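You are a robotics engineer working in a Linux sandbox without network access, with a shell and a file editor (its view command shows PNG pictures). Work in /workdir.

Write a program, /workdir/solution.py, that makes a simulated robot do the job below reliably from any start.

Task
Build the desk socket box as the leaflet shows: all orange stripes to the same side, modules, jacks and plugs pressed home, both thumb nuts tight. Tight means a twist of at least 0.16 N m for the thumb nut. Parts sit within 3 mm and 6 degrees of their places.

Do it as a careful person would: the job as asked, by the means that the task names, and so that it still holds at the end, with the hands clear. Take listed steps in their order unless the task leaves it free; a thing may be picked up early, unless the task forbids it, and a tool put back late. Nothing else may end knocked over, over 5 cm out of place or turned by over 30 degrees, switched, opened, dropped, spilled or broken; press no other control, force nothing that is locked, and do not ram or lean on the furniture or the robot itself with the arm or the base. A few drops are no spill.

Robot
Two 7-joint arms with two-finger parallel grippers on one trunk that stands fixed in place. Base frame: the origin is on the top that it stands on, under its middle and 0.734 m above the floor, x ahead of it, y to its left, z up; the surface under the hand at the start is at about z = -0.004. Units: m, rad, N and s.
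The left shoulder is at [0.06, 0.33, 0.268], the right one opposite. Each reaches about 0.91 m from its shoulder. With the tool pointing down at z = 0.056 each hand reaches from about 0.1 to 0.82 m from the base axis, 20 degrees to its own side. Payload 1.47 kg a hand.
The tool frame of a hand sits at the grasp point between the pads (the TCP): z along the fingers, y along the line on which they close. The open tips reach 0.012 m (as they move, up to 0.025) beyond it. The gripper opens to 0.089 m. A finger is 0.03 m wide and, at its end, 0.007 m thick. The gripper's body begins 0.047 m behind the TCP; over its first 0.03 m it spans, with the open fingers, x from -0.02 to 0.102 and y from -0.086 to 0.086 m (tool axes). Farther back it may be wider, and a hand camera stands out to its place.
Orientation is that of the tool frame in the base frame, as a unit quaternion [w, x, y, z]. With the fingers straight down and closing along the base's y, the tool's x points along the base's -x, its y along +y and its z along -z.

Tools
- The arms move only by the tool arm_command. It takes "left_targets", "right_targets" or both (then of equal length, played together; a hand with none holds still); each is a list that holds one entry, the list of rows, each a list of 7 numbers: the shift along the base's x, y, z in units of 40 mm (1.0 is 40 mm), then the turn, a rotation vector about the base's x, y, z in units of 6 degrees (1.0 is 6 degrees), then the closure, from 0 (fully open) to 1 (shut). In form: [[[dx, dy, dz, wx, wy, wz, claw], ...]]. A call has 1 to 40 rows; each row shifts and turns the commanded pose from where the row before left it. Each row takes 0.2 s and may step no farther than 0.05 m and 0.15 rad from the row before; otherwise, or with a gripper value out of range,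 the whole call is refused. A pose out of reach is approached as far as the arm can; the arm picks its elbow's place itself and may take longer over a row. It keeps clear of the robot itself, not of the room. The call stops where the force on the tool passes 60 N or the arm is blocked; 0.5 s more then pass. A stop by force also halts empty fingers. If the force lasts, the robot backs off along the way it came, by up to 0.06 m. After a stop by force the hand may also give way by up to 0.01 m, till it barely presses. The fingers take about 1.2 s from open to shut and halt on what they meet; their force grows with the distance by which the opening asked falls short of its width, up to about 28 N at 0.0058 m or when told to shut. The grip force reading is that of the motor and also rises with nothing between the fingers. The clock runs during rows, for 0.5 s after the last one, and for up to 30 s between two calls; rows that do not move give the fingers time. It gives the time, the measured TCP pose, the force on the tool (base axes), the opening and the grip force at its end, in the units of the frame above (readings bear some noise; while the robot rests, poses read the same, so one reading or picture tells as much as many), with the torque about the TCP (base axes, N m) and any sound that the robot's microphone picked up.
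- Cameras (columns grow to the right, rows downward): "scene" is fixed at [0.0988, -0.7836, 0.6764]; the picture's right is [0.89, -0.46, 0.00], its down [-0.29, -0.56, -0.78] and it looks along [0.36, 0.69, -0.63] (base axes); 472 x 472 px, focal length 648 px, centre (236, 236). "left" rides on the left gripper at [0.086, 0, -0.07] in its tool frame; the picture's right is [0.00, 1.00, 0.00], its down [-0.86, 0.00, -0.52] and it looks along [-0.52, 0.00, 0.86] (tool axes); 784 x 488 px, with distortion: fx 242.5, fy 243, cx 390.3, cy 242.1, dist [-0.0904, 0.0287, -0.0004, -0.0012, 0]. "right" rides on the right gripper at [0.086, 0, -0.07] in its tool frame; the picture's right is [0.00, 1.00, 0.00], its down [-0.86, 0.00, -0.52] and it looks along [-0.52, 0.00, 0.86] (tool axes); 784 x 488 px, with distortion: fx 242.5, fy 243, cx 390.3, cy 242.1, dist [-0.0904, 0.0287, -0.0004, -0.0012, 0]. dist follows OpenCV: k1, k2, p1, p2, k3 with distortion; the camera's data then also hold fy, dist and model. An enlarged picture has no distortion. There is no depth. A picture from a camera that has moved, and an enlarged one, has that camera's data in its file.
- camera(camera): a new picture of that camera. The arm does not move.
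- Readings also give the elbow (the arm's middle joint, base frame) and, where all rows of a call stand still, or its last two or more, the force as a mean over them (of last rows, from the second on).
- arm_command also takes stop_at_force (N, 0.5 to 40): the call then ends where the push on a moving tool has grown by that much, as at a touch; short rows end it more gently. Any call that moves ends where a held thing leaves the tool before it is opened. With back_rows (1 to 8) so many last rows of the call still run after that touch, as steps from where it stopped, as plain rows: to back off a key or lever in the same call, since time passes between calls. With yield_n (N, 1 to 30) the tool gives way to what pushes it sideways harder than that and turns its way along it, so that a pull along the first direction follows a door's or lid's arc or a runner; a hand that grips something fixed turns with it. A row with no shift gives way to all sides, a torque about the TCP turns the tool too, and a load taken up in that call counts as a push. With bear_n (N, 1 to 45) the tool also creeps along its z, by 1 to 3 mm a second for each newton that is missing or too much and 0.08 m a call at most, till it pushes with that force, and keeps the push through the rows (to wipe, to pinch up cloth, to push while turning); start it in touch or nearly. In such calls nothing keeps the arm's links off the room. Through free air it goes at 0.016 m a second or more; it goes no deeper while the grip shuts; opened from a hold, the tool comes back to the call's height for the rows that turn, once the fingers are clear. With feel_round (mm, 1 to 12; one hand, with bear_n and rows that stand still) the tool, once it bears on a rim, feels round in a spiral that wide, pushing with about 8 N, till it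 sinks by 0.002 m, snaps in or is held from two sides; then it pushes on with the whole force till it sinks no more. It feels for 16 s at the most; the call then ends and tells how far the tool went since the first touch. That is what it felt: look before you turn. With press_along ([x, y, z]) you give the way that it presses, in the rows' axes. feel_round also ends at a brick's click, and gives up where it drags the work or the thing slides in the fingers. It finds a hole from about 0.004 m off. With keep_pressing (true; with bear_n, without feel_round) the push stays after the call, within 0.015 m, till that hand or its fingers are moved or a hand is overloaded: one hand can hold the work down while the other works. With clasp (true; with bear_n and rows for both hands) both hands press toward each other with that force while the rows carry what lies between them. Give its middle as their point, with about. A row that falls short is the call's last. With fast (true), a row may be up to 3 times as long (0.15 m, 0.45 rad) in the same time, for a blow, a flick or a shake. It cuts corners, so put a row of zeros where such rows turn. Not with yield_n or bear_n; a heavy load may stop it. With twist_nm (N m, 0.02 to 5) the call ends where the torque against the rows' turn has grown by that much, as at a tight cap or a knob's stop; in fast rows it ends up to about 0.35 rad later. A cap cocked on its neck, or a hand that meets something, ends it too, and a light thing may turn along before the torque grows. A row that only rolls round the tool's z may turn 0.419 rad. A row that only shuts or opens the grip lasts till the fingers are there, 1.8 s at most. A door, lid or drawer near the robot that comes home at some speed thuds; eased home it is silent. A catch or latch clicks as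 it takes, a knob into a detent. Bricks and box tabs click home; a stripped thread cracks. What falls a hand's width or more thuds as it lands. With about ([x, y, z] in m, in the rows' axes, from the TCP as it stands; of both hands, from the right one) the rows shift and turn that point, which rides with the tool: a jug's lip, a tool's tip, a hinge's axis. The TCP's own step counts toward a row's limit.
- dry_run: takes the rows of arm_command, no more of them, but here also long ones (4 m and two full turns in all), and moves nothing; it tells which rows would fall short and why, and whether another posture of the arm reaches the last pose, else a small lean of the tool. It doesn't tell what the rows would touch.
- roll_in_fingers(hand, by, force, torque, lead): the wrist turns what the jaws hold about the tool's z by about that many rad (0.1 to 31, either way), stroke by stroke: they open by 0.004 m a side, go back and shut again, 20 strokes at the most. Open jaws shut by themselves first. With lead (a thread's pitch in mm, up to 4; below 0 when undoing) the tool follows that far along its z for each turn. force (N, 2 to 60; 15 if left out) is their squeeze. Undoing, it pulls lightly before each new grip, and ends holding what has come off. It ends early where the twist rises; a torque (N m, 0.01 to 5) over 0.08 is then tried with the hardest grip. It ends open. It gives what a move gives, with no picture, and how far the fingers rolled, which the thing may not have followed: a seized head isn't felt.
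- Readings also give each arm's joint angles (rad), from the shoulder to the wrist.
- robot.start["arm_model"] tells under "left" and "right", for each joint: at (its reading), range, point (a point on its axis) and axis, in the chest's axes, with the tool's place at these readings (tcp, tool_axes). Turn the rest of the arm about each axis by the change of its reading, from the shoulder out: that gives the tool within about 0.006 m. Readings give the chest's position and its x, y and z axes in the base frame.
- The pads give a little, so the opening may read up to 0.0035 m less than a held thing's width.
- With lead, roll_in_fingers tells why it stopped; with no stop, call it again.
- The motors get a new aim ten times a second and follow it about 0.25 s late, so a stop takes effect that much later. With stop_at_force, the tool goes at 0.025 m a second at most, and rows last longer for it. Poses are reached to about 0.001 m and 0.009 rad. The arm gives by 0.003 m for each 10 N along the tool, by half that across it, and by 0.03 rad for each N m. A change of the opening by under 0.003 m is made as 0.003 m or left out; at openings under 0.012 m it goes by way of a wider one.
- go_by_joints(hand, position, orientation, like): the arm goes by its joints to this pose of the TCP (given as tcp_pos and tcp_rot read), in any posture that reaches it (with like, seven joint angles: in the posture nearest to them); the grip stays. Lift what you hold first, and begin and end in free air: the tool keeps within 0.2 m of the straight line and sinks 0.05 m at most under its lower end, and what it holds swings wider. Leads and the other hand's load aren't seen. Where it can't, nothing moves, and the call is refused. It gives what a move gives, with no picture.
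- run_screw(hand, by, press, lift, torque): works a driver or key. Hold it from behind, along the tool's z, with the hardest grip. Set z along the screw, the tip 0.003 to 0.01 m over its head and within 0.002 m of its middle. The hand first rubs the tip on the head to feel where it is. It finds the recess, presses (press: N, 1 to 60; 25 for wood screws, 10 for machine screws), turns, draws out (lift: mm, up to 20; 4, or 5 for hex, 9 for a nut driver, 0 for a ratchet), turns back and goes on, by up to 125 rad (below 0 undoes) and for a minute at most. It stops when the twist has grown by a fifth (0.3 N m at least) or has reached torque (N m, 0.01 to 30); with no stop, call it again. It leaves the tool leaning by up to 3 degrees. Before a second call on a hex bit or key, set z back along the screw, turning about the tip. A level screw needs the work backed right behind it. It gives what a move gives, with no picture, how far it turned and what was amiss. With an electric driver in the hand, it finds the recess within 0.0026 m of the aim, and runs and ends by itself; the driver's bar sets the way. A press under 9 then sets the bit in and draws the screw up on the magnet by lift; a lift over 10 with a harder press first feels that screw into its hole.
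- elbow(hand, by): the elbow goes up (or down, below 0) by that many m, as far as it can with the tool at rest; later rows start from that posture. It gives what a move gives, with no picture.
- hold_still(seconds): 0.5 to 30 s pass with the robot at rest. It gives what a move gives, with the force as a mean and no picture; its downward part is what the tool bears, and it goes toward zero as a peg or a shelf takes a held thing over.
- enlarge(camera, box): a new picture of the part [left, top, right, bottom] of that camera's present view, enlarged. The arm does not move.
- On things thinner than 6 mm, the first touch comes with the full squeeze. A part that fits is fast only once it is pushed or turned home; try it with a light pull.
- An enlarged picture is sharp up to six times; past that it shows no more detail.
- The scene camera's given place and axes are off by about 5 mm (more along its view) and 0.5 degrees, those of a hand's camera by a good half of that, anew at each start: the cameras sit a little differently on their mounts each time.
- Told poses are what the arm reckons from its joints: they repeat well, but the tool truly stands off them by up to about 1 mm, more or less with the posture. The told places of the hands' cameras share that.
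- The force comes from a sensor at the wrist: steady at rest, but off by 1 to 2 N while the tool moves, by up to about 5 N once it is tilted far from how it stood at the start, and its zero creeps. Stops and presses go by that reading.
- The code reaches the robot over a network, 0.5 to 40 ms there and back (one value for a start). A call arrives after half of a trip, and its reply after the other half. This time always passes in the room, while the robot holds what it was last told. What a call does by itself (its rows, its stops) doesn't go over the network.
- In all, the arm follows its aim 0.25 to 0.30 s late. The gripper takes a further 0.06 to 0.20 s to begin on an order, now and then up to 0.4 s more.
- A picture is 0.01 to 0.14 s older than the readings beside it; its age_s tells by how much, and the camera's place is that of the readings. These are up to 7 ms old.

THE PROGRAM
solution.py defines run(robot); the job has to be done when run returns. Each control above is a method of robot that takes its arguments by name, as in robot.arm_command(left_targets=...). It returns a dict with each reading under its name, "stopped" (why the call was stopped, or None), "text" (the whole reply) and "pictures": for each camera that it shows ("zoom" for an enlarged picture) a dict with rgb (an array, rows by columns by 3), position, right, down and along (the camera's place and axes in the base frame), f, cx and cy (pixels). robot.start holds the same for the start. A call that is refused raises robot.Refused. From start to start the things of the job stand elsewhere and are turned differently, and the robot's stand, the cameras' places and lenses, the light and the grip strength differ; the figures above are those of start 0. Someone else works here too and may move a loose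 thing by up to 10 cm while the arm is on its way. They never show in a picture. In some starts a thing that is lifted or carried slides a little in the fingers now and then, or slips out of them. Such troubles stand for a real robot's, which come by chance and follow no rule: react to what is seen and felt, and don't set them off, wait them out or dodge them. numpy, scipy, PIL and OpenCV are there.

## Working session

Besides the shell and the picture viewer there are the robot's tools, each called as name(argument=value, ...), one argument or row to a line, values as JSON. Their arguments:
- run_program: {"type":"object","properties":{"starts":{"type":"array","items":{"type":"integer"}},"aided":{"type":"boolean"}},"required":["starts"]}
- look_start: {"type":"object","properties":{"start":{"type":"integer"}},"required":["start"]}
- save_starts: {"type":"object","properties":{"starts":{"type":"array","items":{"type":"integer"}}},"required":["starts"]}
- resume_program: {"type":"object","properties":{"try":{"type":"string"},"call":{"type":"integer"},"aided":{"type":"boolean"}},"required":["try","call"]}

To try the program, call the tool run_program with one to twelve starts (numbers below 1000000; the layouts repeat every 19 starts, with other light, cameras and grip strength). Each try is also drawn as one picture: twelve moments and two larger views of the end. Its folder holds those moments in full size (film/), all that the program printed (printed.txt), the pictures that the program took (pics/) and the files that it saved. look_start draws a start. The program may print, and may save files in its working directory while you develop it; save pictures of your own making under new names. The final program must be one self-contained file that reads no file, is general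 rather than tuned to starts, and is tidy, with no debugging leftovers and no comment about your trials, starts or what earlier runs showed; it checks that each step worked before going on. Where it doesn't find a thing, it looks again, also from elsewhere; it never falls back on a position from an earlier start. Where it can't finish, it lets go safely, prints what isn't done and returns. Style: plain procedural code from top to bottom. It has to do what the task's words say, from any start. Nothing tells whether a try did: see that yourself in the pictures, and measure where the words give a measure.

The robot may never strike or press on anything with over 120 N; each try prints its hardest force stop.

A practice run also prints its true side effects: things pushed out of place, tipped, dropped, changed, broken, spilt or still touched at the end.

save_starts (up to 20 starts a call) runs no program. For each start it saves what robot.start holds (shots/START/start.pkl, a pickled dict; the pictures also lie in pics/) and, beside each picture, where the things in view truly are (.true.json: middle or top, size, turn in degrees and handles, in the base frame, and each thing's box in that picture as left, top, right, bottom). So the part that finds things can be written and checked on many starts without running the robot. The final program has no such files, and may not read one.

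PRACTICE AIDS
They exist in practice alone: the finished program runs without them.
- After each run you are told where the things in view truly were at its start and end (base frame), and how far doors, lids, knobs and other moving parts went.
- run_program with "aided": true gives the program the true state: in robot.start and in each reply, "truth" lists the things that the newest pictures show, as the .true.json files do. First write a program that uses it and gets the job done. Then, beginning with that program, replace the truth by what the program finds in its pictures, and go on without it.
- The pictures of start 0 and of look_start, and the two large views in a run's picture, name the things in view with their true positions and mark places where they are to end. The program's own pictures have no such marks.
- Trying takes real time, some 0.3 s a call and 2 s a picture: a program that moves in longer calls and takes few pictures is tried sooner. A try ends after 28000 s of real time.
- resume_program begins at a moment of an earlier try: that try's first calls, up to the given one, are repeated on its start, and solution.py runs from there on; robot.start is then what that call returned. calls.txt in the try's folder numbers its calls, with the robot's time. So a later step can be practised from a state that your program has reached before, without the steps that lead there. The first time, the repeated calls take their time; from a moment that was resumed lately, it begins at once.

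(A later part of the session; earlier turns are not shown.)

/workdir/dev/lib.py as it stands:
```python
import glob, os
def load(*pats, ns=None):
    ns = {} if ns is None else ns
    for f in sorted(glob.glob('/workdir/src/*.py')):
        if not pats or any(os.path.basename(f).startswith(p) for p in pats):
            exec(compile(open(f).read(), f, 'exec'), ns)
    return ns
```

View /workdir/runs/052_start160/film.png

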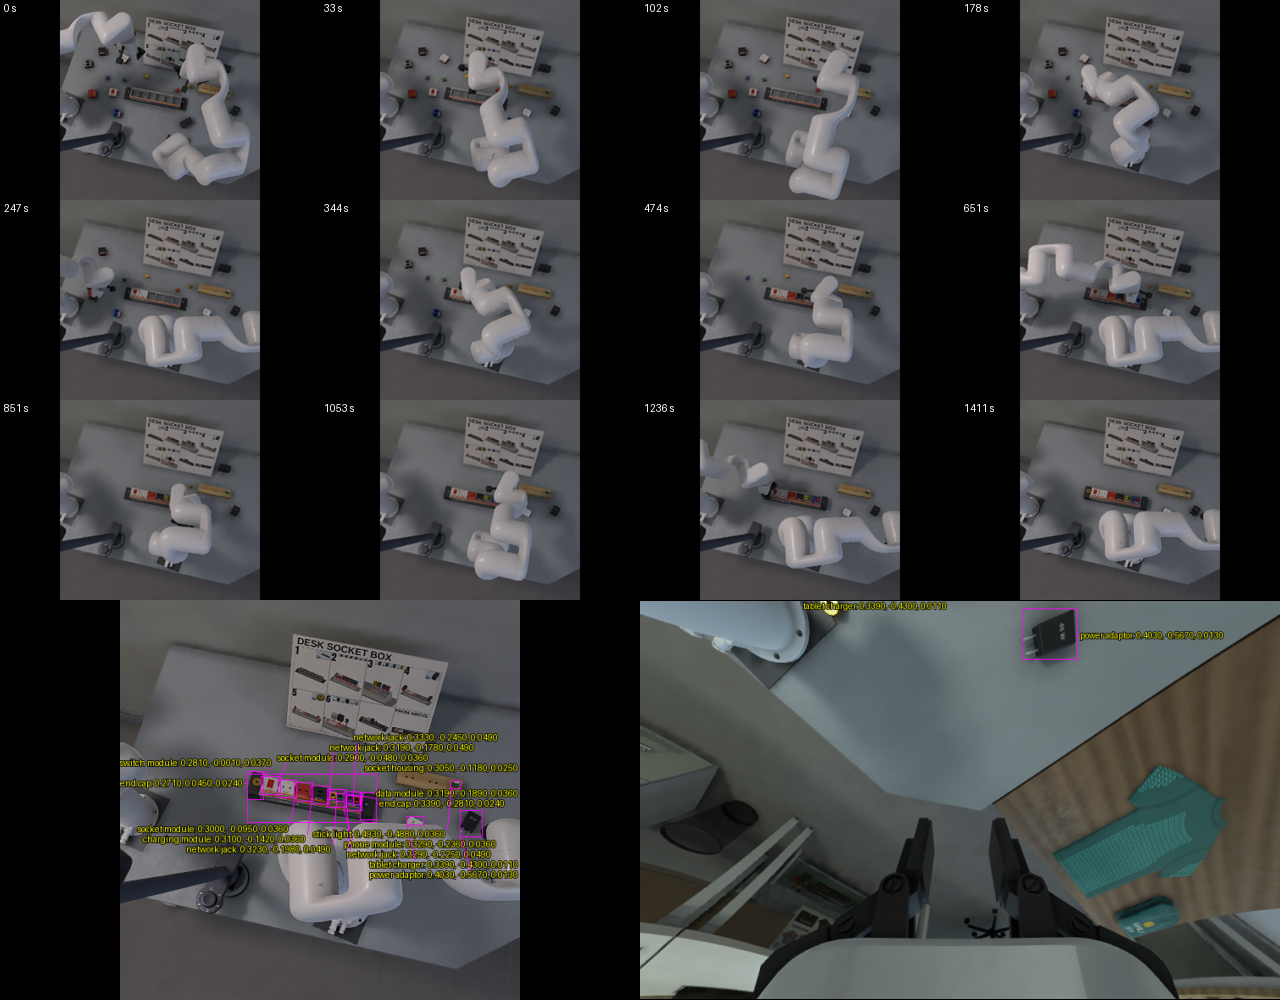

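```bash
cd /workdir && ls dev; cat dev/build.py dev/e_run.py dev/devlog.py dev/rf.py
```

```text
B
E
I
L
O
P
S
T
V
W
ba.py
ba1.py
ba2.py
ba3.py
ba4.py
base0.py
bias.py
build.py
c1.py
c2.py
d1.py
d2.py
d3.py
data.py
devlog.py
e_drop.py
e_flip.py
e_nut.py
e_peek.py
e_probe.py
e_run.py
e_survey.py
e_tq.py
e_try.py
ed.py
f1.py
f2.py
f3.py
fake.py
hm.py
hue.py
ins.py
k1.py
last.sh
ld.py
lf.py
lf2.py
lib.py
lint.py
lt.py
lt2.py
lt3.py
lt4.py
lt5.py
lt6.py
n1.py
n2.py
n3.py
ns.py
nut_test.py
o2.py
ortho.py
ov.py
p1.py
pg.py
pg2.py
pg3.py
pole.py
pr.py
pr2.py
ps.py
resume.txt
rf.py
sl.py
tile.py
tr.py
tw.py
way.py
"""build.py [experiment.py] -> dev build with logging; build.py final -> tidy solution.py"""
import glob, sys
final = sys.argv[1:] == ["final"]
parts = [open(f).read().rstrip("\n") for f in sorted(glob.glob("/workdir/src/*.py"))]
if final:
    parts = ["\n".join(l for l in p.split("\n") if not l.endswith("# dev")) for p in parts]
else:
    parts.insert(1, open("/workdir/dev/devlog.py").read())
    parts += [open(f).read() for f in sys.argv[1:]]
open("/workdir/solution.py", "w").write("\n\n\n".join(parts) + "\n")
real_new_cell = new_cell
def new_cell(robot):
    if isinstance(robot, Record): return real_new_cell(robot)
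    other = resumed(robot)
    if other:
        for p in other.parts:
            if p.seated and not DEV.get("has_home"): p.home = p.name != "red jack"
        if not DEV.get("has_home") and other.parts[12].pose is not None and other.parts[12].pose[2, 3] > 0.03:
            p = other.parts[12]; p.seated = p.home = True; p.seat = STEPS[3][0][1]
        for p in other.parts:
            if p.seated: p.seat[:3, 3] = min([s[:3, 3] for st in STEPS for _, s in st], key=lambda v: np.linalg.norm(v - p.seat[:3, 3]))
        return other
    return real_new_cell(Counted(robot))


def dev_end(cell):
    try:
        free_hands(cell)
        arm = go_and_look(cell, apply(cell.housing.pose, Z * 0.05), 0.3)
        view_of(cell, arm, apply(cell.housing.pose, corners((-0.19, -0.04, 0), (0.0, 0.04, 0.1))))
        view_of(cell, arm, apply(cell.housing.pose, corners((0.0, -0.04, 0), (0.19, 0.04, 0.08))))
    except Exception: log(traceback.format_exc())


real_run = run
def run(robot):
    try: real_run(robot)
    except Exception: log(traceback.format_exc()); print("CRASH")
    log("END cpu %.0f" % time.process_time())
import os, pickle, time, traceback
np.set_printoptions(suppress=True, precision=3, linewidth=200)
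DEV = dict(n=0, t=0.0, views=[], truth={}, out=None)
def log(*a):
    if DEV["out"] is None: DEV["out"] = open("log.txt", "a", buffering=1)
    if len(a) == 1 and isinstance(a[0], dict):
        r = a[0]; DEV["t"] = r["time"]; DEV["reply"] = r; DEV["n"] += 1
        for t in r.get("truth") or []: DEV["truth"][(t["name"], tuple(t["centre"]))] = t
        skip = ("hardest press", "stops so far", "time", "left_", "right_", "chest", "left joints", "right joints", "truth", "arm_model")
        extra = [l for l in r["text"].split("\n") if l.strip() and not l.startswith(skip)]
        if extra and DEV["n"] > 1: print("%6.1f   >>" % DEV["t"], " | ".join(extra)[:500], file=DEV["out"])
        return
    print("%6.1f" % DEV["t"], *[round(float(v), 4) if isinstance(v, (float, np.floating)) else v for v in a], file=DEV["out"])
def keep(cell, arm, picture, view):
    n = len(DEV["views"]); view["n"] = n
    DEV["views"].append(n)
    meta = dict(hand=arm.hand, t=DEV["t"], width=arm.width, q=arm.q, tool=view["tool"], camera=view["camera"], told=arm.told_camera, desk=cell.desk, in_hand=arm.in_hand if arm.held else None, held=arm.held and arm.held.name, hand_camera=arm.camera,
                picture={k: v for k, v in picture.items() if k != "rgb"}, things=[(t.name, t.pose) for t in cell.things])
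    os.makedirs("z", exist_ok=True); cv2.imwrite("z/%03d.jpg" % (n + 1), np.asarray(picture["rgb"])[..., ::-1], [cv2.IMWRITE_JPEG_QUALITY, 96, cv2.IMWRITE_JPEG_SAMPLING_FACTOR, cv2.IMWRITE_JPEG_SAMPLING_FACTOR_444])
    with open("views.pkl", "ab") as f: pickle.dump(meta, f)
    log("  picture", n + 1, arm.hand)
class Counted:
    """Counts the calls, so that a saved state names the call to resume from."""
    def __init__(s, robot): s.robot = robot; s.start = robot.start; s.Refused = robot.Refused
    def __getattr__(s, name):
        def call(**k):
            r = getattr(s.robot, name)(**k)
            DEV["calls"] = DEV.get("calls", 0) + 1
            return r
        return call
def plain(v, cell):
    if isinstance(v, Record): return ("thing", cell.things.index(v))
    return v
def save_state(cell, tag):
    try: note(cell, cell.robot.hold_still(seconds=0.5))
    except Setback as e: log("SETBACK", e)
    d = dict(desk=cell.desk, things=[{k: plain(v, cell) for k, v in vars(t).items() if k not in ("shape", "kind")} for t in cell.things],
             arms=[{k: plain(v, cell) for k, v in vars(a).items()} for a in cell.arms], calls=DEV.get("calls", 0), t=DEV["t"], dice=cell.dice,
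             extra={k: v for k, v in vars(cell).items() if k not in ("robot", "arms", "things", "parts", "housing", "leaflet", "stand", "dice", "desk")})
    for a in d["arms"]: a["lens"] = dict(a["lens"], rgb=np.zeros(np.shape(a["lens"]["rgb"])[:2] + (0,)))
    os.makedirs("state", exist_ok=True); pickle.dump(d, open("state/%04d.pkl" % d["calls"], "wb")); log("STATE", tag, "call", d["calls"])
def load_state(robot, path):
    d = pickle.load(open(path, "rb")); st = pickle.load(open("/workdir/shots/0/start.pkl", "rb"))
    cell = new_cell(Record(start=st, Refused=robot.Refused)); cell.robot = Counted(robot); cell.desk = d["desk"]; cell.dice = d["dice"]; vars(cell).update(d["extra"])
    for o, v in zip(cell.things + cell.arms, d["things"] + d["arms"]):
        vars(o).update({k: cell.things[x[1]] if isinstance(x, tuple) and x[:1] == ("thing",) else x for k, x in v.items() if k not in ("margin", "balls")})
    DEV["calls"] = d["calls"]; DEV["t"] = d["t"]; DEV["has_home"] = "home" in d["things"][0]
    return cell
def resumed(robot):
    """The saved state that belongs to the moment that this run is resumed from, or None."""
    import glob
    st = robot.start
    if "time" not in st: return load_state(robot, "/workdir/" + open("/workdir/dev/resume.txt").read().strip())
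    if st["time"] < 0.1: return None
    found = []
    for f in sorted(glob.glob("/workdir/runs/*/state/*.pkl"), reverse=True)[:2500]:
        d = pickle.load(open(f, "rb"))
        if abs(d["t"] - st["time"]) < 8.0: found.append((max(np.abs(a["q"] - st[a["hand"] + "_joint angles"]).max() for a in d["arms"]) + 0.02 * abs(d["t"] - st["time"]), f))
    off, f = min(found)
    log("RESUMED", f, off, st["time"]); cell = load_state(robot, f); note(cell, st); return cell
exec(open('/workdir/dev/data.py').read())
import re
c=offline_cell(0); rows=[]
for f in sorted(glob.glob('/workdir/runs/%s_*/log.txt'%sys.argv[1])):
    L=open(f).read().split('\n')
    for i,l in enumerate(L):
        if ' refused ' in l:
            v=[np.array(x.split(),float) for x in re.findall(r'\[([^\]]*)\]',l)[:4]]
            off=[float(x.split()[-1]) for x in L[i:i+6] if ' travel ' in x][:1] or [-1]
            arm=c.arms['right' in l[:30]]; q=np.linspace(v[1],v[3],30); T=tools_at(arm,q)
            r=np.linalg.norm((T[:,:3,3]-arm.shoulder)[:,:2],axis=1); cam=spread_over(T,np.array([[.088,0,-.078]]))[:,0]; rc=np.linalg.norm((cam-arm.shoulder)[:,:2],axis=1)
            rows.append((rc.min(),'%s %s %s r %.2f %.2f min %.2f cam %.2f z %.2f %.2f dq7 %.1f maxq4 %.2f q5 %.1f q6 %.1f..%.1f lean %d off %.2f'%(f.split('/')[3][1:3]+'_'+f.split('/')[3][9:],l[:4],arm.hand[0],r[0],r[-1],r.min(),rc.min(),v[0][2],v[2][2],v[3][6]-v[1][6],q[:,3].max(),np.abs(q[:,4]).max(),q[:,5].min(),q[:,5].max(),np.arccos(-T[:,2,2].max())/DEG,off[0])))
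for r in sorted(rows): print(r[1])
```

```bash
cd /workdir && cat dev/P; dev/P 052_start160 2 0.8 733 734; ls runs/052_start160/pics | tail -8; cat dev/data.py; cat dev/e_probe.py dev/pr.py dev/pr2.py
```

```text
#!/usr/bin/env python3
"""P run cols scale call..: sheet of the pictures taken at these calls (works for final builds) -> v/a.png"""
import sys,glob,cv2,numpy as np,os
run=sorted(glob.glob('/workdir/runs/%s*'%sys.argv[1]),key=len)[0]; n=int(sys.argv[2]); k=float(sys.argv[3]); ims=[]
calls=[int(l.split()[0]) for l in open(run+'/calls.txt') if 'enlarge' in l]
files=sorted(glob.glob(run+'/pics/*_zoom.png'),key=lambda f:int(os.path.basename(f).split('_')[0]))
for i in sys.argv[4:]:
    f=files[calls.index(int(i))]; print(i,os.path.basename(f))
    im=cv2.imread(f).astype(float); im=(255*(im/np.percentile(im,99.5)).clip(0,1)**.75).astype(np.uint8)
    im=cv2.resize(im,None,fx=k,fy=k,interpolation=cv2.INTER_AREA); cv2.putText(im,i,(3,16),0,.55,(255,0,255),2); ims.append(im)
while len(ims)%n: ims.append(ims[0]*0)
cv2.imwrite('/workdir/v/a.png',np.vstack([np.hstack(ims[i:i+n]) for i in range(0,len(ims),n)]))
733 811_zoom.png
734 812_zoom.png
729_zoom.json
729_zoom.png
744_zoom.json
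744_zoom.png
811_zoom.json
811_zoom.png
812_zoom.json
812_zoom.png
import sys; sys.path.insert(0,'/workdir/dev')
import lib, pickle, time, glob, os; lib.load(ns=globals())
np.set_printoptions(suppress=True,precision=3,linewidth=200)
def log(*a): pass
def metas(run):
    out=[]
    with open(run+'/views.pkl','rb') as f:
        while True:
            try: out.append(pickle.load(f))
            except EOFError: return out
def get_view(run,n,M=None):
    m=(M or metas(run))[n-1]; v=make_view(dict(m['picture'],rgb=cv2.imread('%s/z/%03d.jpg'%(run,n))[...,::-1]),m['camera'])
    v.update(tool=m['tool'],meta=m); set_screens(v,[(m['tool'],b) for b in hand_screens(m['width'])]); return v
def image(v,gain=None):
    im=v['levels'][0][...,::-1]; return np.clip(im*(gain or 125/np.median(im)),0,255).astype(np.uint8).copy()
def draw(view,shape,t,im=None,col=(0,255,0),r=3):
    if im is None: im=image(view)
    for p in edge_samples(view,shape,t,t[:3,3],shape['spacing']/2)['pixels']: cv2.circle(im,tuple(np.rint(p*4).astype(int)),r,col,-1,cv2.LINE_AA,2)
    return im
def sheet(ims,n,k=1,out='/workdir/v/a.png'):
    ims=[cv2.resize(i,None,fx=k,fy=k,interpolation=cv2.INTER_AREA) for i in ims]
    while len(ims)%n: ims.append(ims[0]*0)
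    cv2.imwrite(out,np.vstack([np.hstack(ims[i:i+n]) for i in range(0,len(ims),n)]))
def offline_cell(start):
    st=pickle.load(open(f'/workdir/shots/{start%19}/start.pkl','rb')); c=new_cell(Record(start=st))
    for a in c.arms: a.q=np.array([-1.08,-0.474,0,2.284,0,1.332,0]); a.tool=tools_at(a,a.q[None])[0]
    return c
def attach(c,v):
    m=v['meta']; a=[a for a in c.arms if a.hand==m['hand']][0]
    for o in c.arms: o.q=np.array([-1.08,-0.474,0,2.284,0,1.332,0]); o.tool=tools_at(o,o.q[None])[0]
    a.q=m['q']; a.tool=m['tool']; a.width=m['width']; v.update(arm=a,width=m['width']); return v
def state(path):
    """offline cell from a saved state"""
    d=pickle.load(open(path,'rb')); c=offline_cell(0); c.desk=d['desk']; c.dice=d['dice']; vars(c).update(d['extra'])
    for o,v in zip(c.things+c.arms,d['things']+d['arms']):
        vars(o).update({k:c.things[x[1]] if isinstance(x,tuple) and x[:1]==('thing',) else x for k,x in v.items() if k not in ('margin','balls')})
    return c
def state_at(run,t):
    fs=sorted(glob.glob('/workdir/runs/%s/state/*.pkl'%run)); ts=[pickle.load(open(f,'rb'))['t'] for f in fs]
    return state(fs[int(np.argmin(np.abs(np.array(ts)-t)))])
def run(robot):
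    cell = new_cell(Counted(robot)); out = []; rng = np.random.default_rng(int(abs(robot.start["left_tcp_pos"][0]) * 1e4))
    L, R = cell.arms
    for arm in cell.arms: park(cell, arm)
    t0 = time.time()
    for kind, goal, n in (("other", L.shoulder, 70), ("mast", np.zeros(3), 25), ("own", R.shoulder, 30)):
        k = 0
        while k < n:
            b = rng.uniform(*dict(other=(-1.3, 0.3), mast=(-0.8, 1.2), own=(0.0, 0.8))[kind]); d = np.array([np.cos(b), np.sin(b), 0])
            axes = turn(Z * rng.uniform(0, 6.28)) @ DOWN @ turn(Y * rng.choice([0, rng.uniform(-60, 30)]) * DEG)
            a = pose(axes, goal * (1, 1, 0) + d * 0.36 + Z * 0.2 + axes[:, 2] * (0.12, 0.12, 0)); z = rng.choice([0.04, 0.12, 0.22])
            if joints_for(R, np.array([a, shifted(a, Z * (z - 0.2))]))[1].min() < 0.2: continue
            if min(hand_gaps(a[None], 0.06, obstacles(cell) + arm_solids(L, L.q))[0], arm_gaps(R, joints_for(R, a[None])[0], obstacles(cell) + arm_solids(L, L.q))[0]) < 0.019: continue
            try: travel(cell, R, a, 0.06)
            except Setback as e:
                log(e); continue
            k += 1
            rows = [[0, 0, (z - 0.2) / 0.04, 0, 0, 0, claw_for(0.06)]] + [[*map(float, -d * 0.008 / 0.04), 0, 0, 0, claw_for(0.06)]] * 39
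            r = robot.dry_run(right_targets=[rows])
            out.append(dict(kind=kind, a=shifted(a, Z * (z - 0.2)), d=d, q=R.q, ql=L.q, text=r["text"], keys=list(r)))
            pickle.dump(out, open("probe.pkl", "wb"))
    print(time.time() - t0)
exec(open('/workdir/dev/data.py').read())
import re,collections
P=pickle.load(open('/workdir/runs/029_start0/probe.pkl','rb')); c=offline_cell(0); L,R=c.arms
for p in P:
    m=re.search(r'\(row (\d+): ([^;]*);',p['text']); p['row'],p['why']=(int(m[1]),m[2]) if m else (41,'none')
    p['t']=shifted(p['a'],-p['d']*0.008*(p['row']-1.5)); p['qq']=joints_for(R,p['t'][None],p['q'])[0][0]
if __name__=='__main__':
    print(P[0]['keys'][:6],P[0]['text'][:700]); print(collections.Counter((p['kind'],p['why']) for p in P))
__name__='x'
exec(open('/workdir/dev/pr.py').read())
B=obstacles(c)[:-4]
B=[b for b in B if abs(b[1][1,2]-c.desk)>1e-6]
names=['footR','footL','mfoot','mast','bracket','colL','colR','shL','shR']
print(len(B))
rows=[]
for p in P:
    if p['row']<41 and 'other' not in p['why']:
        hg=[hand_gaps(p['t'][None],WIDEST,[b],0.2)[0] for b in B]
        m,r=link_balls(R,p['qq'][None])
        ag=np.array([[room_at(m[0,i][None],[b],0.3)[0]-r[i] for b in B] for i in range(8,18)])
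        rows.append((p['kind'],p['why'][:40],p['row'],min(hg),names[int(np.argmin(hg))],ag.min(),np.unravel_index(ag.argmin(),ag.shape)[0]+8,names[np.unravel_index(ag.argmin(),ag.shape)[1]], np.linalg.norm((p['t'][:3,3]-R.shoulder)[:2]),p['t'][2,3], np.degrees(np.arccos(-p['t'][2,2]))))
import collections
print(collections.Counter(r[:2] for r in rows))
for r in rows[::max(1,len(rows)//45)]: print('%s %s %d hand %.3f %s arm %.3f ball %d %s r %.3f z %.3f lean %.0f'%r)
print(R.point, R.balls)
```

View /workdir/v/a.png

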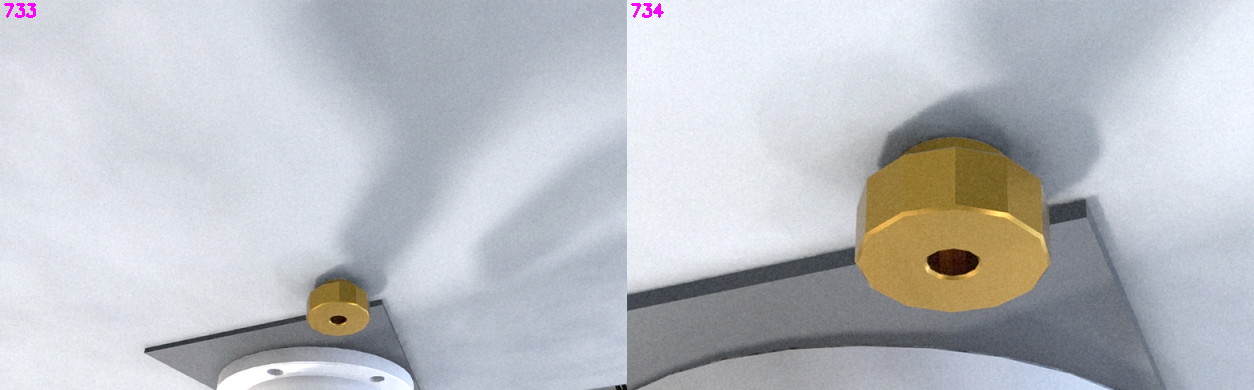

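```bash
cd /workdir && grep -h " refused " runs/0[3-5]*/log.txt | sed 's/.*\] //' | cut -c1-220 | sed 's/[0-9.]\+/N/g' | sort | uniq -c | sort -rn | head; echo; grep -h "by rows" runs/0[4-5]*/log.txt | cut -c8-200 | sed 's/[0-9.]\+/N/g' | sort | uniq -c | sort -rn | head -5; echo; python3 dev/pr.py | cut -c1-1500; python3 dev/pr2.py | head -60; cat runs/052_start160/pics/812_zoom.json | head -c 700
```

```text
    141 Refused: it found no way there; nothing moved every row is in reach
     63 Refused: it found no way there; nothing moved
      3 rad about the base axes)
      1 Refused: it found no way there; nothing moved  would fall short: row N (row N: the arm would meet the robot's body; short by N m and N rad; no clear posture reaches the last pose from here)

      1 by rows N every row is in reach
      1 by rows N ; it does with the tool turned by [N, N, -N] rad about the base axes)

['stopped', 'text', 'right hand would fall short', 'truth', 'pictures'] right hand would fall short: row 25, 26, 27, 28, 29, 30, 31, 32, 33, 34, 35, 36, 37, 38, 39, 40 (row 25: the arm would meet the other arm; short by 0.01 m and 0.0 rad; no clear posture reaches the last pose from here)
Counter({('other', 'the arm would meet the other arm'): 67, ('own', "the arm would meet the robot's body"): 30, ('mast', "the arm would meet the robot's body"): 14, ('mast', 'none'): 9, ('other', "the arm would meet the robot's body"): 3, ('mast', 'the arm would meet the other arm'): 2})
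7
Counter({('own', "the arm would meet the robot's body"): 30, ('mast', "the arm would meet the robot's body"): 14, ('other', "the arm would meet the robot's body"): 3})
other the arm would meet the robot's body 26 hand 0.008 colL arm 0.033 ball 17 colL r 0.672 z 0.040 lean 24
other the arm would meet the robot's body 24 hand -0.001 colL arm 0.048 ball 17 colL r 0.631 z 0.040 lean 20
other the arm would meet the robot's body 25 hand 0.007 colL arm 0.037 ball 12 colL r 0.682 z 0.040 lean 49
mast the arm would meet the robot's body 35 hand -0.031 bracket arm -0.009 ball 17 mast r 0.362 z 0.040 lean 0
mast the arm would meet the robot's body 34 hand -0.028 mast arm 0.057 ball 17 mast r 0.301 z 0.120 lean 35
mast the arm would meet the robot's body 36 hand -0.032 bracket arm -0.048 ball 17 mast r 0.321 z 0.120 lean 53
mast the arm would meet the robot's body 38 hand -0.022 bracket arm -0.000 ball 17 mast r 0.332 z 0.040 lean 0
mast the arm would meet the robot's body 33 hand -0.035 bracket arm -0.005 ball 17 mast r 0.374 z 0.040 lean 0
mast the arm would meet the robot's body 40 hand -0.035 bracket arm 0.017 ball 17 mast r 0.228 z 0.120 lean 58
mast the arm would meet the robot's body 40 hand -0.027 mast arm 0.024 ball 17 mast r 0.328 z 0.220 lean 0
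mast the arm would meet the robot's body 40 hand -0.020 mast arm -0.020 ball 17 mast r 0.361 z 0.120 lean 0
mast the arm would meet the robot's body 38 hand -0.023 bracket arm 0.040 ball 15 mast r 0.368 z 0.040 lean 26
mast the arm would meet the robot's body 37 hand -0.036 bracket arm -0.019 ball 12 mast r 0.467 z 0.040 lean 58
mast the arm would meet the robot's body 35 hand -0.029 bracket arm -0.009 ball 17 mast r 0.362 z 0.040 lean 0
mast the arm would meet the robot's body 31 hand -0.016 mast arm -0.008 ball 17 mast r 0.405 z 0.040 lean 0
mast the arm would meet the robot's body 35 hand -0.022 bracket arm -0.001 ball 17 mast r 0.349 z 0.040 lean 0
mast the arm would meet the robot's body 34 hand -0.035 bracket arm -0.006 ball 17 mast r 0.366 z 0.040 lean 0
own the arm would meet the robot's body 29 hand 0.000 colR arm 0.003 ball 10 colR r 0.161 z 0.220 lean 54
own the arm would meet the robot's body 26 hand 0.013 colR arm -0.023 ball 10 colR r 0.127 z 0.040 lean 26
own the arm would meet the robot's body 27 hand 0.016 colR arm 0.000 ball 12 colR r 0.177 z 0.040 lean 56
own the arm would meet the robot's body 28 hand -0.007 colR arm 0.040 ball 9 colR r 0.108 z 0.220 lean 29
own the arm would meet the robot's body 28 hand -0.010 colR arm -0.052 ball 10 colR r 0.114 z 0.040 lean 20
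own the arm would meet the robot's body 28 hand -0.012 colR arm 0.021 ball 9 colR r 0.142 z 0.220 lean 45
own the arm would meet the robot's body 27 hand 0.003 colR arm -0.055 ball 10 colR r 0.138 z 0.040 lean 22
own the arm would meet the robot's body 23 hand 0.003 colR arm 0.047 ball 9 colR r 0.116 z 0.120 lean 50
own the arm would meet the robot's body 27 hand 0.010 colR arm -0.039 ball 10 colR r 0.122 z 0.040 lean 22
own the arm would meet the robot's body 28 hand -0.015 colR arm 0.032 ball 9 colR r 0.122 z 0.220 lean 38
own the arm would meet the robot's body 25 hand -0.004 colR arm 0.051 ball 9 colR r 0.117 z 0.040 lean 58
own the arm would meet the robot's body 26 hand 0.005 colR arm 0.059 ball 9 colR r 0.093 z 0.220 lean 38
own the arm would meet the robot's body 28 hand -0.015 colR arm 0.025 ball 9 colR r 0.136 z 0.220 lean 44
own the arm would meet the robot's body 23 hand 0.014 colR arm 0.053 ball 9 colR r 0.098 z 0.120 lean 50
own the arm would meet the robot's body 25 hand 0.008 colR arm 0.033 ball 9 colR r 0.162 z 0.040 lean 58
own the arm would meet the robot's body 29 hand -0.012 colR arm 0.010 ball 9 colR r 0.148 z 0.220 lean 55
own the arm would meet the robot's body 28 hand -0.010 colR arm 0.028 ball 9 colR r 0.135 z 0.220 lean 28
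own the arm would meet the robot's body 25 hand -0.009 colR arm 0.060 ball 9 colR r 0.108 z 0.220 lean 51
own the arm would meet the robot's body 30 hand 0.004 colR arm 0.034 ball 9 colR r 0.098 z 0.220 lean 18
own the arm would meet the robot's body 30 hand 0.004 colR arm 0.041 ball 9 colR r 0.078 z 0.220 lean 27
own the arm would meet the robot's body 28 hand 0.002 colR arm -0.026 ball 10 colR r 0.120 z 0.120 lean 24
own the arm would meet the robot's body 30 hand -0.011 colR arm 0.031 ball 9 colR r 0.106 z 0.220 lean 16
own the arm would meet the robot's body 27 hand -0.008 colR arm 0.001 ball 9 colR r 0.107 z 0.120 lean 35
own the arm would meet the robot's body 28 hand -0.010 colR arm -0.025 ball 10 colR r 0.125 z 0.120 lean 31
own the arm would meet the robot's body 29 hand -0.003 colR arm -0.040 ball 10 colR r 0.118 z 0.120 lean 19
own the arm would meet the robot's body 28 hand -0.003 colR arm 0.041 ball 9 colR r 0.107 z 0.220 lean 26
own the arm would meet the robot's body 25 hand 0.010 colR arm -0.001 ball 9 colR r 0.125 z 0.040 lean 34
own the arm would meet the robot's body 25 hand 0.014 colR arm -0.028 ball 10 colR r 0.155 z 0.040 lean 27
own the arm would meet the robot's body 25 hand 0.004 colR arm 0.017 ball 9 colR r 0.142 z 0.040 lean 48
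own the arm would meet the robot's body 27 hand 0.002 colR arm -0.042 ball 10 colR r 0.121 z 0.040 lean 21
[[ 0.06  -0.33   0.268]
 [ 0.06  -0.33   0.268]
 [ 0.016 -0.25   0.546]
 [ 0.065 -0.262  0.558]
 [ 0.399 -0.367  0.527]
 [ 0.399 -0.367  0.527]
 [ 0.47  -0.393  0.43 ]] [array([2, 2, 2, 2, 2, 2, 3, 3, 3, 3, 3, 3, 4, 4, 4, 4, 4, 4, 5, 5, 5, 5, 5, 5, 5, 5, 5, 5, 5, 5]), array([[ 0.06 , -0.33 ,  0.268],
       [ 0.061, -0.316,  0.326],
       [ 0.062, -0.303,  0.384],
       [ 0.063, -0.289,  0.442],
       [ 0.064, -0.276,  0.5  ],
{"position": [0.2621, -0.4207, 0.0841], "right": [-0.3527, -0.9357, -0.0008], "down": [-0.3818, 0.1432, 0.913], "along": [-0.8543, 0.3224, -0.4078], "f": 1365.7, "cx": 392.8, "cy": 528.0, "age_s": 0.025}
```

```bash
cd /workdir && python3 dev/rf.py '0[45]?' | head -70
```

```text
49_123  331 r r 0.45 0.14 min 0.13 cam 0.15 z 0.37 0.20 dq7 -2.1 maxq4 2.95 q5 0.6 q6 1.5..1.9 lean 70 off 1.00
49_123  333 r r 0.24 0.14 min 0.13 cam 0.15 z 0.25 0.20 dq7 -1.1 maxq4 2.95 q5 0.6 q6 1.7..1.9 lean 70 off 1.00
49_123  335 r r 0.16 0.14 min 0.13 cam 0.15 z 0.22 0.20 dq7 -0.5 maxq4 2.95 q5 0.6 q6 1.8..1.9 lean 70 off 1.00
43_84  864 r r 0.18 0.28 min 0.18 cam 0.15 z 0.14 0.13 dq7 -4.9 maxq4 2.85 q5 0.5 q6 1.0..1.3 lean 25 off 1.26
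42_81  587 r r 0.17 0.60 min 0.17 cam 0.17 z 0.12 0.18 dq7 4.2 maxq4 2.82 q5 0.9 q6 0.5..1.3 lean 36 off 0.64
42_70 1407 r r 0.20 0.32 min 0.20 cam 0.17 z 0.14 0.11 dq7 -4.9 maxq4 2.88 q5 0.4 q6 0.9..1.2 lean 20 off 1.49
42_55 1304 r r 0.21 0.32 min 0.21 cam 0.17 z 0.10 0.15 dq7 -5.0 maxq4 2.87 q5 0.3 q6 1.1..1.1 lean 20 off 1.50
46_114  931 r r 0.21 0.27 min 0.21 cam 0.18 z 0.12 0.17 dq7 4.4 maxq4 2.90 q5 0.3 q6 1.0..1.1 lean 14 off 0.06
50_152  913 r r 0.21 0.27 min 0.21 cam 0.18 z 0.15 0.14 dq7 4.5 maxq4 2.84 q5 0.3 q6 0.9..1.2 lean 15 off 0.03
46_112  760 l r 0.21 0.23 min 0.21 cam 0.19 z 0.14 0.13 dq7 -2.3 maxq4 2.81 q5 0.3 q6 1.1..1.2 lean 24 off 0.03
46_112  760 l r 0.21 0.29 min 0.21 cam 0.19 z 0.14 0.15 dq7 -4.6 maxq4 2.81 q5 0.5 q6 1.0..1.2 lean 25 off 0.03
50_150 1043 l r 0.21 0.23 min 0.21 cam 0.19 z 0.13 0.12 dq7 -2.3 maxq4 2.81 q5 0.3 q6 1.1..1.2 lean 24 off 0.03
50_150 1043 l r 0.21 0.29 min 0.21 cam 0.19 z 0.13 0.14 dq7 -4.6 maxq4 2.81 q5 0.5 q6 0.9..1.2 lean 25 off 0.03
42_55  722 l r 0.21 0.29 min 0.21 cam 0.19 z 0.14 0.12 dq7 -4.6 maxq4 2.81 q5 0.6 q6 0.9..1.2 lean 25 off 1.29
43_93  818 l r 0.21 0.28 min 0.21 cam 0.19 z 0.13 0.15 dq7 -4.5 maxq4 2.81 q5 0.5 q6 1.0..1.2 lean 25 off 1.26
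45_103 1375 r r 0.28 0.71 min 0.28 cam 0.20 z 0.14 0.13 dq7 -4.8 maxq4 2.99 q5 2.1 q6 0.7..0.7 lean 70 off 0.02
47_124 1331 r r 0.21 0.46 min 0.21 cam 0.20 z 0.14 0.11 dq7 -3.8 maxq4 3.02 q5 0.9 q6 0.6..1.3 lean 55 off 0.02
42_48  354 r r 0.21 0.34 min 0.20 cam 0.20 z 0.14 0.11 dq7 -2.3 maxq4 3.01 q5 0.8 q6 1.3..1.3 lean 55 off 0.38
42_78  773 r r 0.22 0.26 min 0.21 cam 0.21 z 0.15 0.12 dq7 4.7 maxq4 2.82 q5 0.5 q6 1.0..1.2 lean 25 off 1.30
46_116  752 r r 0.22 0.26 min 0.21 cam 0.21 z 0.15 0.13 dq7 4.7 maxq4 2.82 q5 0.5 q6 1.1..1.2 lean 25 off 0.03
43_84 1077 r r 0.11 0.11 min 0.11 cam 0.21 z 0.25 0.12 dq7 -0.1 maxq4 2.92 q5 0.2 q6 1.5..1.9 lean 39 off 0.01
45_103 2264 r r 0.11 0.11 min 0.11 cam 0.21 z 0.23 0.11 dq7 -0.1 maxq4 2.93 q5 0.2 q6 1.4..1.8 lean 40 off 0.01
44_97 1599 r r 0.22 0.27 min 0.21 cam 0.21 z 0.15 0.12 dq7 4.7 maxq4 2.81 q5 0.5 q6 1.0..1.2 lean 25 off 1.30
47_122 2537 r r 0.11 0.11 min 0.11 cam 0.21 z 0.22 0.11 dq7 -0.1 maxq4 2.92 q5 0.2 q6 1.4..1.8 lean 40 off -1.00
46_114  610 l r 0.33 0.45 min 0.33 cam 0.23 z 0.14 0.10 dq7 -5.1 maxq4 2.95 q5 0.7 q6 0.5..1.8 lean 64 off 0.04
45_107 2476 l r 0.23 0.33 min 0.23 cam 0.23 z 0.11 0.11 dq7 3.4 maxq4 2.91 q5 1.1 q6 0.8..1.2 lean 46 off 0.20
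50_152  612 l r 0.32 0.45 min 0.32 cam 0.23 z 0.11 0.20 dq7 -5.0 maxq4 2.93 q5 1.0 q6 0.4..1.6 lean 70 off 0.01
50_145  671 l r 0.23 0.32 min 0.23 cam 0.23 z 0.11 0.13 dq7 3.3 maxq4 2.90 q5 0.8 q6 1.1..1.2 lean 46 off 0.03
42_69  643 l r 0.23 0.32 min 0.23 cam 0.23 z 0.11 0.11 dq7 3.4 maxq4 2.91 q5 1.0 q6 0.8..1.2 lean 46 off 0.18
50_147  157 r r 0.25 0.69 min 0.25 cam 0.24 z 0.11 0.11 dq7 -4.1 maxq4 2.82 q5 0.6 q6 1.0..1.1 lean 30 off 0.05
42_80 1499 r r 0.21 0.45 min 0.21 cam 0.25 z 0.11 0.37 dq7 -1.5 maxq4 2.83 q5 0.6 q6 1.2..1.5 lean 44 off 0.05
44_98  630 l r 0.34 0.41 min 0.34 cam 0.25 z 0.11 0.14 dq7 -4.0 maxq4 2.93 q5 1.4 q6 0.3..1.0 lean 54 off 0.51
51_136  452 l r 0.34 0.41 min 0.34 cam 0.25 z 0.11 0.14 dq7 -4.0 maxq4 2.93 q5 1.2 q6 0.3..1.1 lean 55 off 0.06
46_117  512 l r 0.25 0.25 min 0.24 cam 0.25 z 0.11 0.20 dq7 2.2 maxq4 2.97 q5 1.0 q6 1.1..1.2 lean 50 off 0.04
43_87  155 r r 0.37 0.26 min 0.26 cam 0.25 z 0.12 0.15 dq7 4.6 maxq4 2.74 q5 0.4 q6 1.0..1.1 lean 20 off 0.57
47_125  164 r r 0.37 0.26 min 0.26 cam 0.25 z 0.12 0.17 dq7 4.6 maxq4 2.71 q5 0.4 q6 1.0..1.1 lean 19 off 0.00
45_106  431 r r 0.37 0.26 min 0.26 cam 0.25 z 0.12 0.15 dq7 4.6 maxq4 2.73 q5 0.4 q6 1.0..1.1 lean 20 off 0.44
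50_144  189 r r 0.37 0.26 min 0.26 cam 0.25 z 0.13 0.15 dq7 4.6 maxq4 2.73 q5 0.4 q6 1.0..1.1 lean 19 off 0.01
46_117  443 l r 0.34 0.42 min 0.34 cam 0.26 z 0.11 0.13 dq7 -4.7 maxq4 2.89 q5 0.6 q6 0.4..1.8 lean 64 off 0.03
50_136  481 l r 0.34 0.38 min 0.34 cam 0.26 z 0.11 0.17 dq7 -4.7 maxq4 2.89 q5 0.7 q6 0.4..1.7 lean 65 off 0.03
43_86  534 r r 0.35 0.56 min 0.35 cam 0.27 z 0.11 0.14 dq7 -4.7 maxq4 2.81 q5 1.4 q6 0.4..1.2 lean 68 off 0.16
50_143  570 r r 0.35 0.72 min 0.35 cam 0.27 z 0.14 0.18 dq7 -4.4 maxq4 2.77 q5 1.5 q6 0.6..1.1 lean 70 off -1.00
49_123  228 l r 0.60 0.21 min 0.21 cam 0.29 z 0.20 0.11 dq7 2.3 maxq4 2.50 q5 1.4 q6 0.7..1.5 lean 56 off 0.18
49_132  295 r r 0.30 0.20 min 0.20 cam 0.30 z 0.10 0.13 dq7 2.9 maxq4 2.41 q5 0.7 q6 1.5..1.6 lean 65 off 0.04
46_117  700 r r 0.40 0.41 min 0.40 cam 0.32 z 0.17 0.11 dq7 3.9 maxq4 2.69 q5 1.1 q6 0.3..1.2 lean 54 off 0.07
44_102  791 l r 0.43 0.40 min 0.40 cam 0.32 z 0.10 0.11 dq7 -3.7 maxq4 2.70 q5 1.3 q6 0.4..1.3 lean 50 off 0.03
42_81  849 l r 0.54 0.33 min 0.33 cam 0.33 z 0.11 0.11 dq7 3.2 maxq4 2.67 q5 1.6 q6 0.6..0.9 lean 50 off 0.24
42_72  666 r r 0.72 0.39 min 0.39 cam 0.33 z 0.10 0.11 dq7 3.3 maxq4 2.67 q5 1.5 q6 0.6..0.6 lean 54 off 0.03
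47_130 2465 r r 0.31 0.32 min 0.29 cam 0.33 z 0.11 0.14 dq7 3.3 maxq4 2.70 q5 0.9 q6 0.8..1.1 lean 48 off 0.01
46_129  704 r r 0.71 0.38 min 0.38 cam 0.33 z 0.10 0.11 dq7 3.3 maxq4 2.67 q5 1.7 q6 0.4..0.7 lean 54 off 0.04
44_99 1177 l r 0.46 0.42 min 0.42 cam 0.33 z 0.11 0.11 dq7 3.8 maxq4 2.64 q5 1.3 q6 0.4..1.5 lean 49 off 0.08
44_102 2438 l r 0.42 0.44 min 0.42 cam 0.34 z 0.10 0.15 dq7 -3.5 maxq4 2.64 q5 1.5 q6 0.5..1.5 lean 50 off 0.44
44_99 1468 r r 0.31 0.74 min 0.31 cam 0.34 z 0.11 0.12 dq7 -2.9 maxq4 2.63 q5 1.7 q6 0.6..1.0 lean 60 off 0.56
46_114 1457 l r 0.44 0.56 min 0.44 cam 0.35 z 0.11 0.15 dq7 -3.2 maxq4 2.58 q5 1.7 q6 0.3..0.8 lean 50 off 0.01
44_96  852 l r 0.46 0.44 min 0.44 cam 0.35 z 0.14 0.12 dq7 3.5 maxq4 2.60 q5 1.5 q6 0.4..0.7 lean 50 off 0.14
44_99  850 r r 0.41 0.46 min 0.41 cam 0.36 z 0.12 0.20 dq7 -3.8 maxq4 2.58 q5 1.1 q6 0.6..1.4 lean 60 off 0.30
49_141  309 l r 0.71 0.24 min 0.24 cam 0.36 z 0.11 0.15 dq7 2.3 maxq4 2.19 q5 1.8 q6 0.7..1.7 lean 64 off 0.01
47_125 1399 l r 0.46 0.42 min 0.42 cam 0.36 z 0.11 0.15 dq7 -3.7 maxq4 2.54 q5 1.4 q6 0.3..1.2 lean 48 off 0.05
50_144  582 l r 0.46 0.43 min 0.43 cam 0.36 z 0.11 0.13 dq7 -3.7 maxq4 2.55 q5 1.4 q6 0.3..1.1 lean 46 off 0.06
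45_107 5036 r r 0.31 0.39 min 0.31 cam 0.36 z 0.11 0.12 dq7 3.6 maxq4 2.63 q5 0.5 q6 0.9..1.9 lean 69 off 0.40
46_118  592 l r 0.45 0.41 min 0.41 cam 0.36 z 0.11 0.11 dq7 3.5 maxq4 2.58 q5 1.1 q6 0.6..1.1 lean 50 off 0.03
42_80  617 l r 0.46 0.41 min 0.41 cam 0.36 z 0.11 0.11 dq7 3.5 maxq4 2.57 q5 1.1 q6 0.7..1.1 lean 50 off 0.01
50_149  731 l r 0.40 0.35 min 0.35 cam 0.37 z 0.11 0.11 dq7 3.4 maxq4 2.55 q5 1.1 q6 0.9..1.2 lean 54 off 0.03
44_100 1162 r r 0.37 0.67 min 0.37 cam 0.38 z 0.23 0.11 dq7 -3.7 maxq4 2.39 q5 1.9 q6 0.7..1.2 lean 64 off 0.41
49_132  253 l r 0.37 0.29 min 0.28 cam 0.38 z 0.11 0.13 dq7 2.5 maxq4 2.22 q5 0.8 q6 1.4..1.8 lean 57 off 0.01
45_108 1304 l r 0.40 0.36 min 0.35 cam 0.38 z 0.14 0.12 dq7 3.3 maxq4 2.64 q5 1.5 q6 1.0..1.1 lean 64 off 0.37
42_90 1557 r r 0.45 0.45 min 0.45 cam 0.38 z 0.11 0.13 dq7 -3.6 maxq4 2.50 q5 1.3 q6 0.6..1.6 lean 50 off 0.41
42_55  656 l r 0.39 0.45 min 0.39 cam 0.39 z 0.10 0.11 dq7 3.4 maxq4 2.43 q5 1.0 q6 1.0..1.1 lean 50 off 0.31
42_72  555 r r 0.49 0.63 min 0.49 cam 0.39 z 0.14 0.14 dq7 -5.2 maxq4 2.36 q5 1.7 q6 0.5..1.0 lean 70 off 0.79
46_129  584 r r 0.49 0.72 min 0.49 cam 0.39 z 0.14 0.12 dq7 -5.0 maxq4 2.36 q5 1.8 q6 0.5..0.9 lean 69 off 0.04
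```

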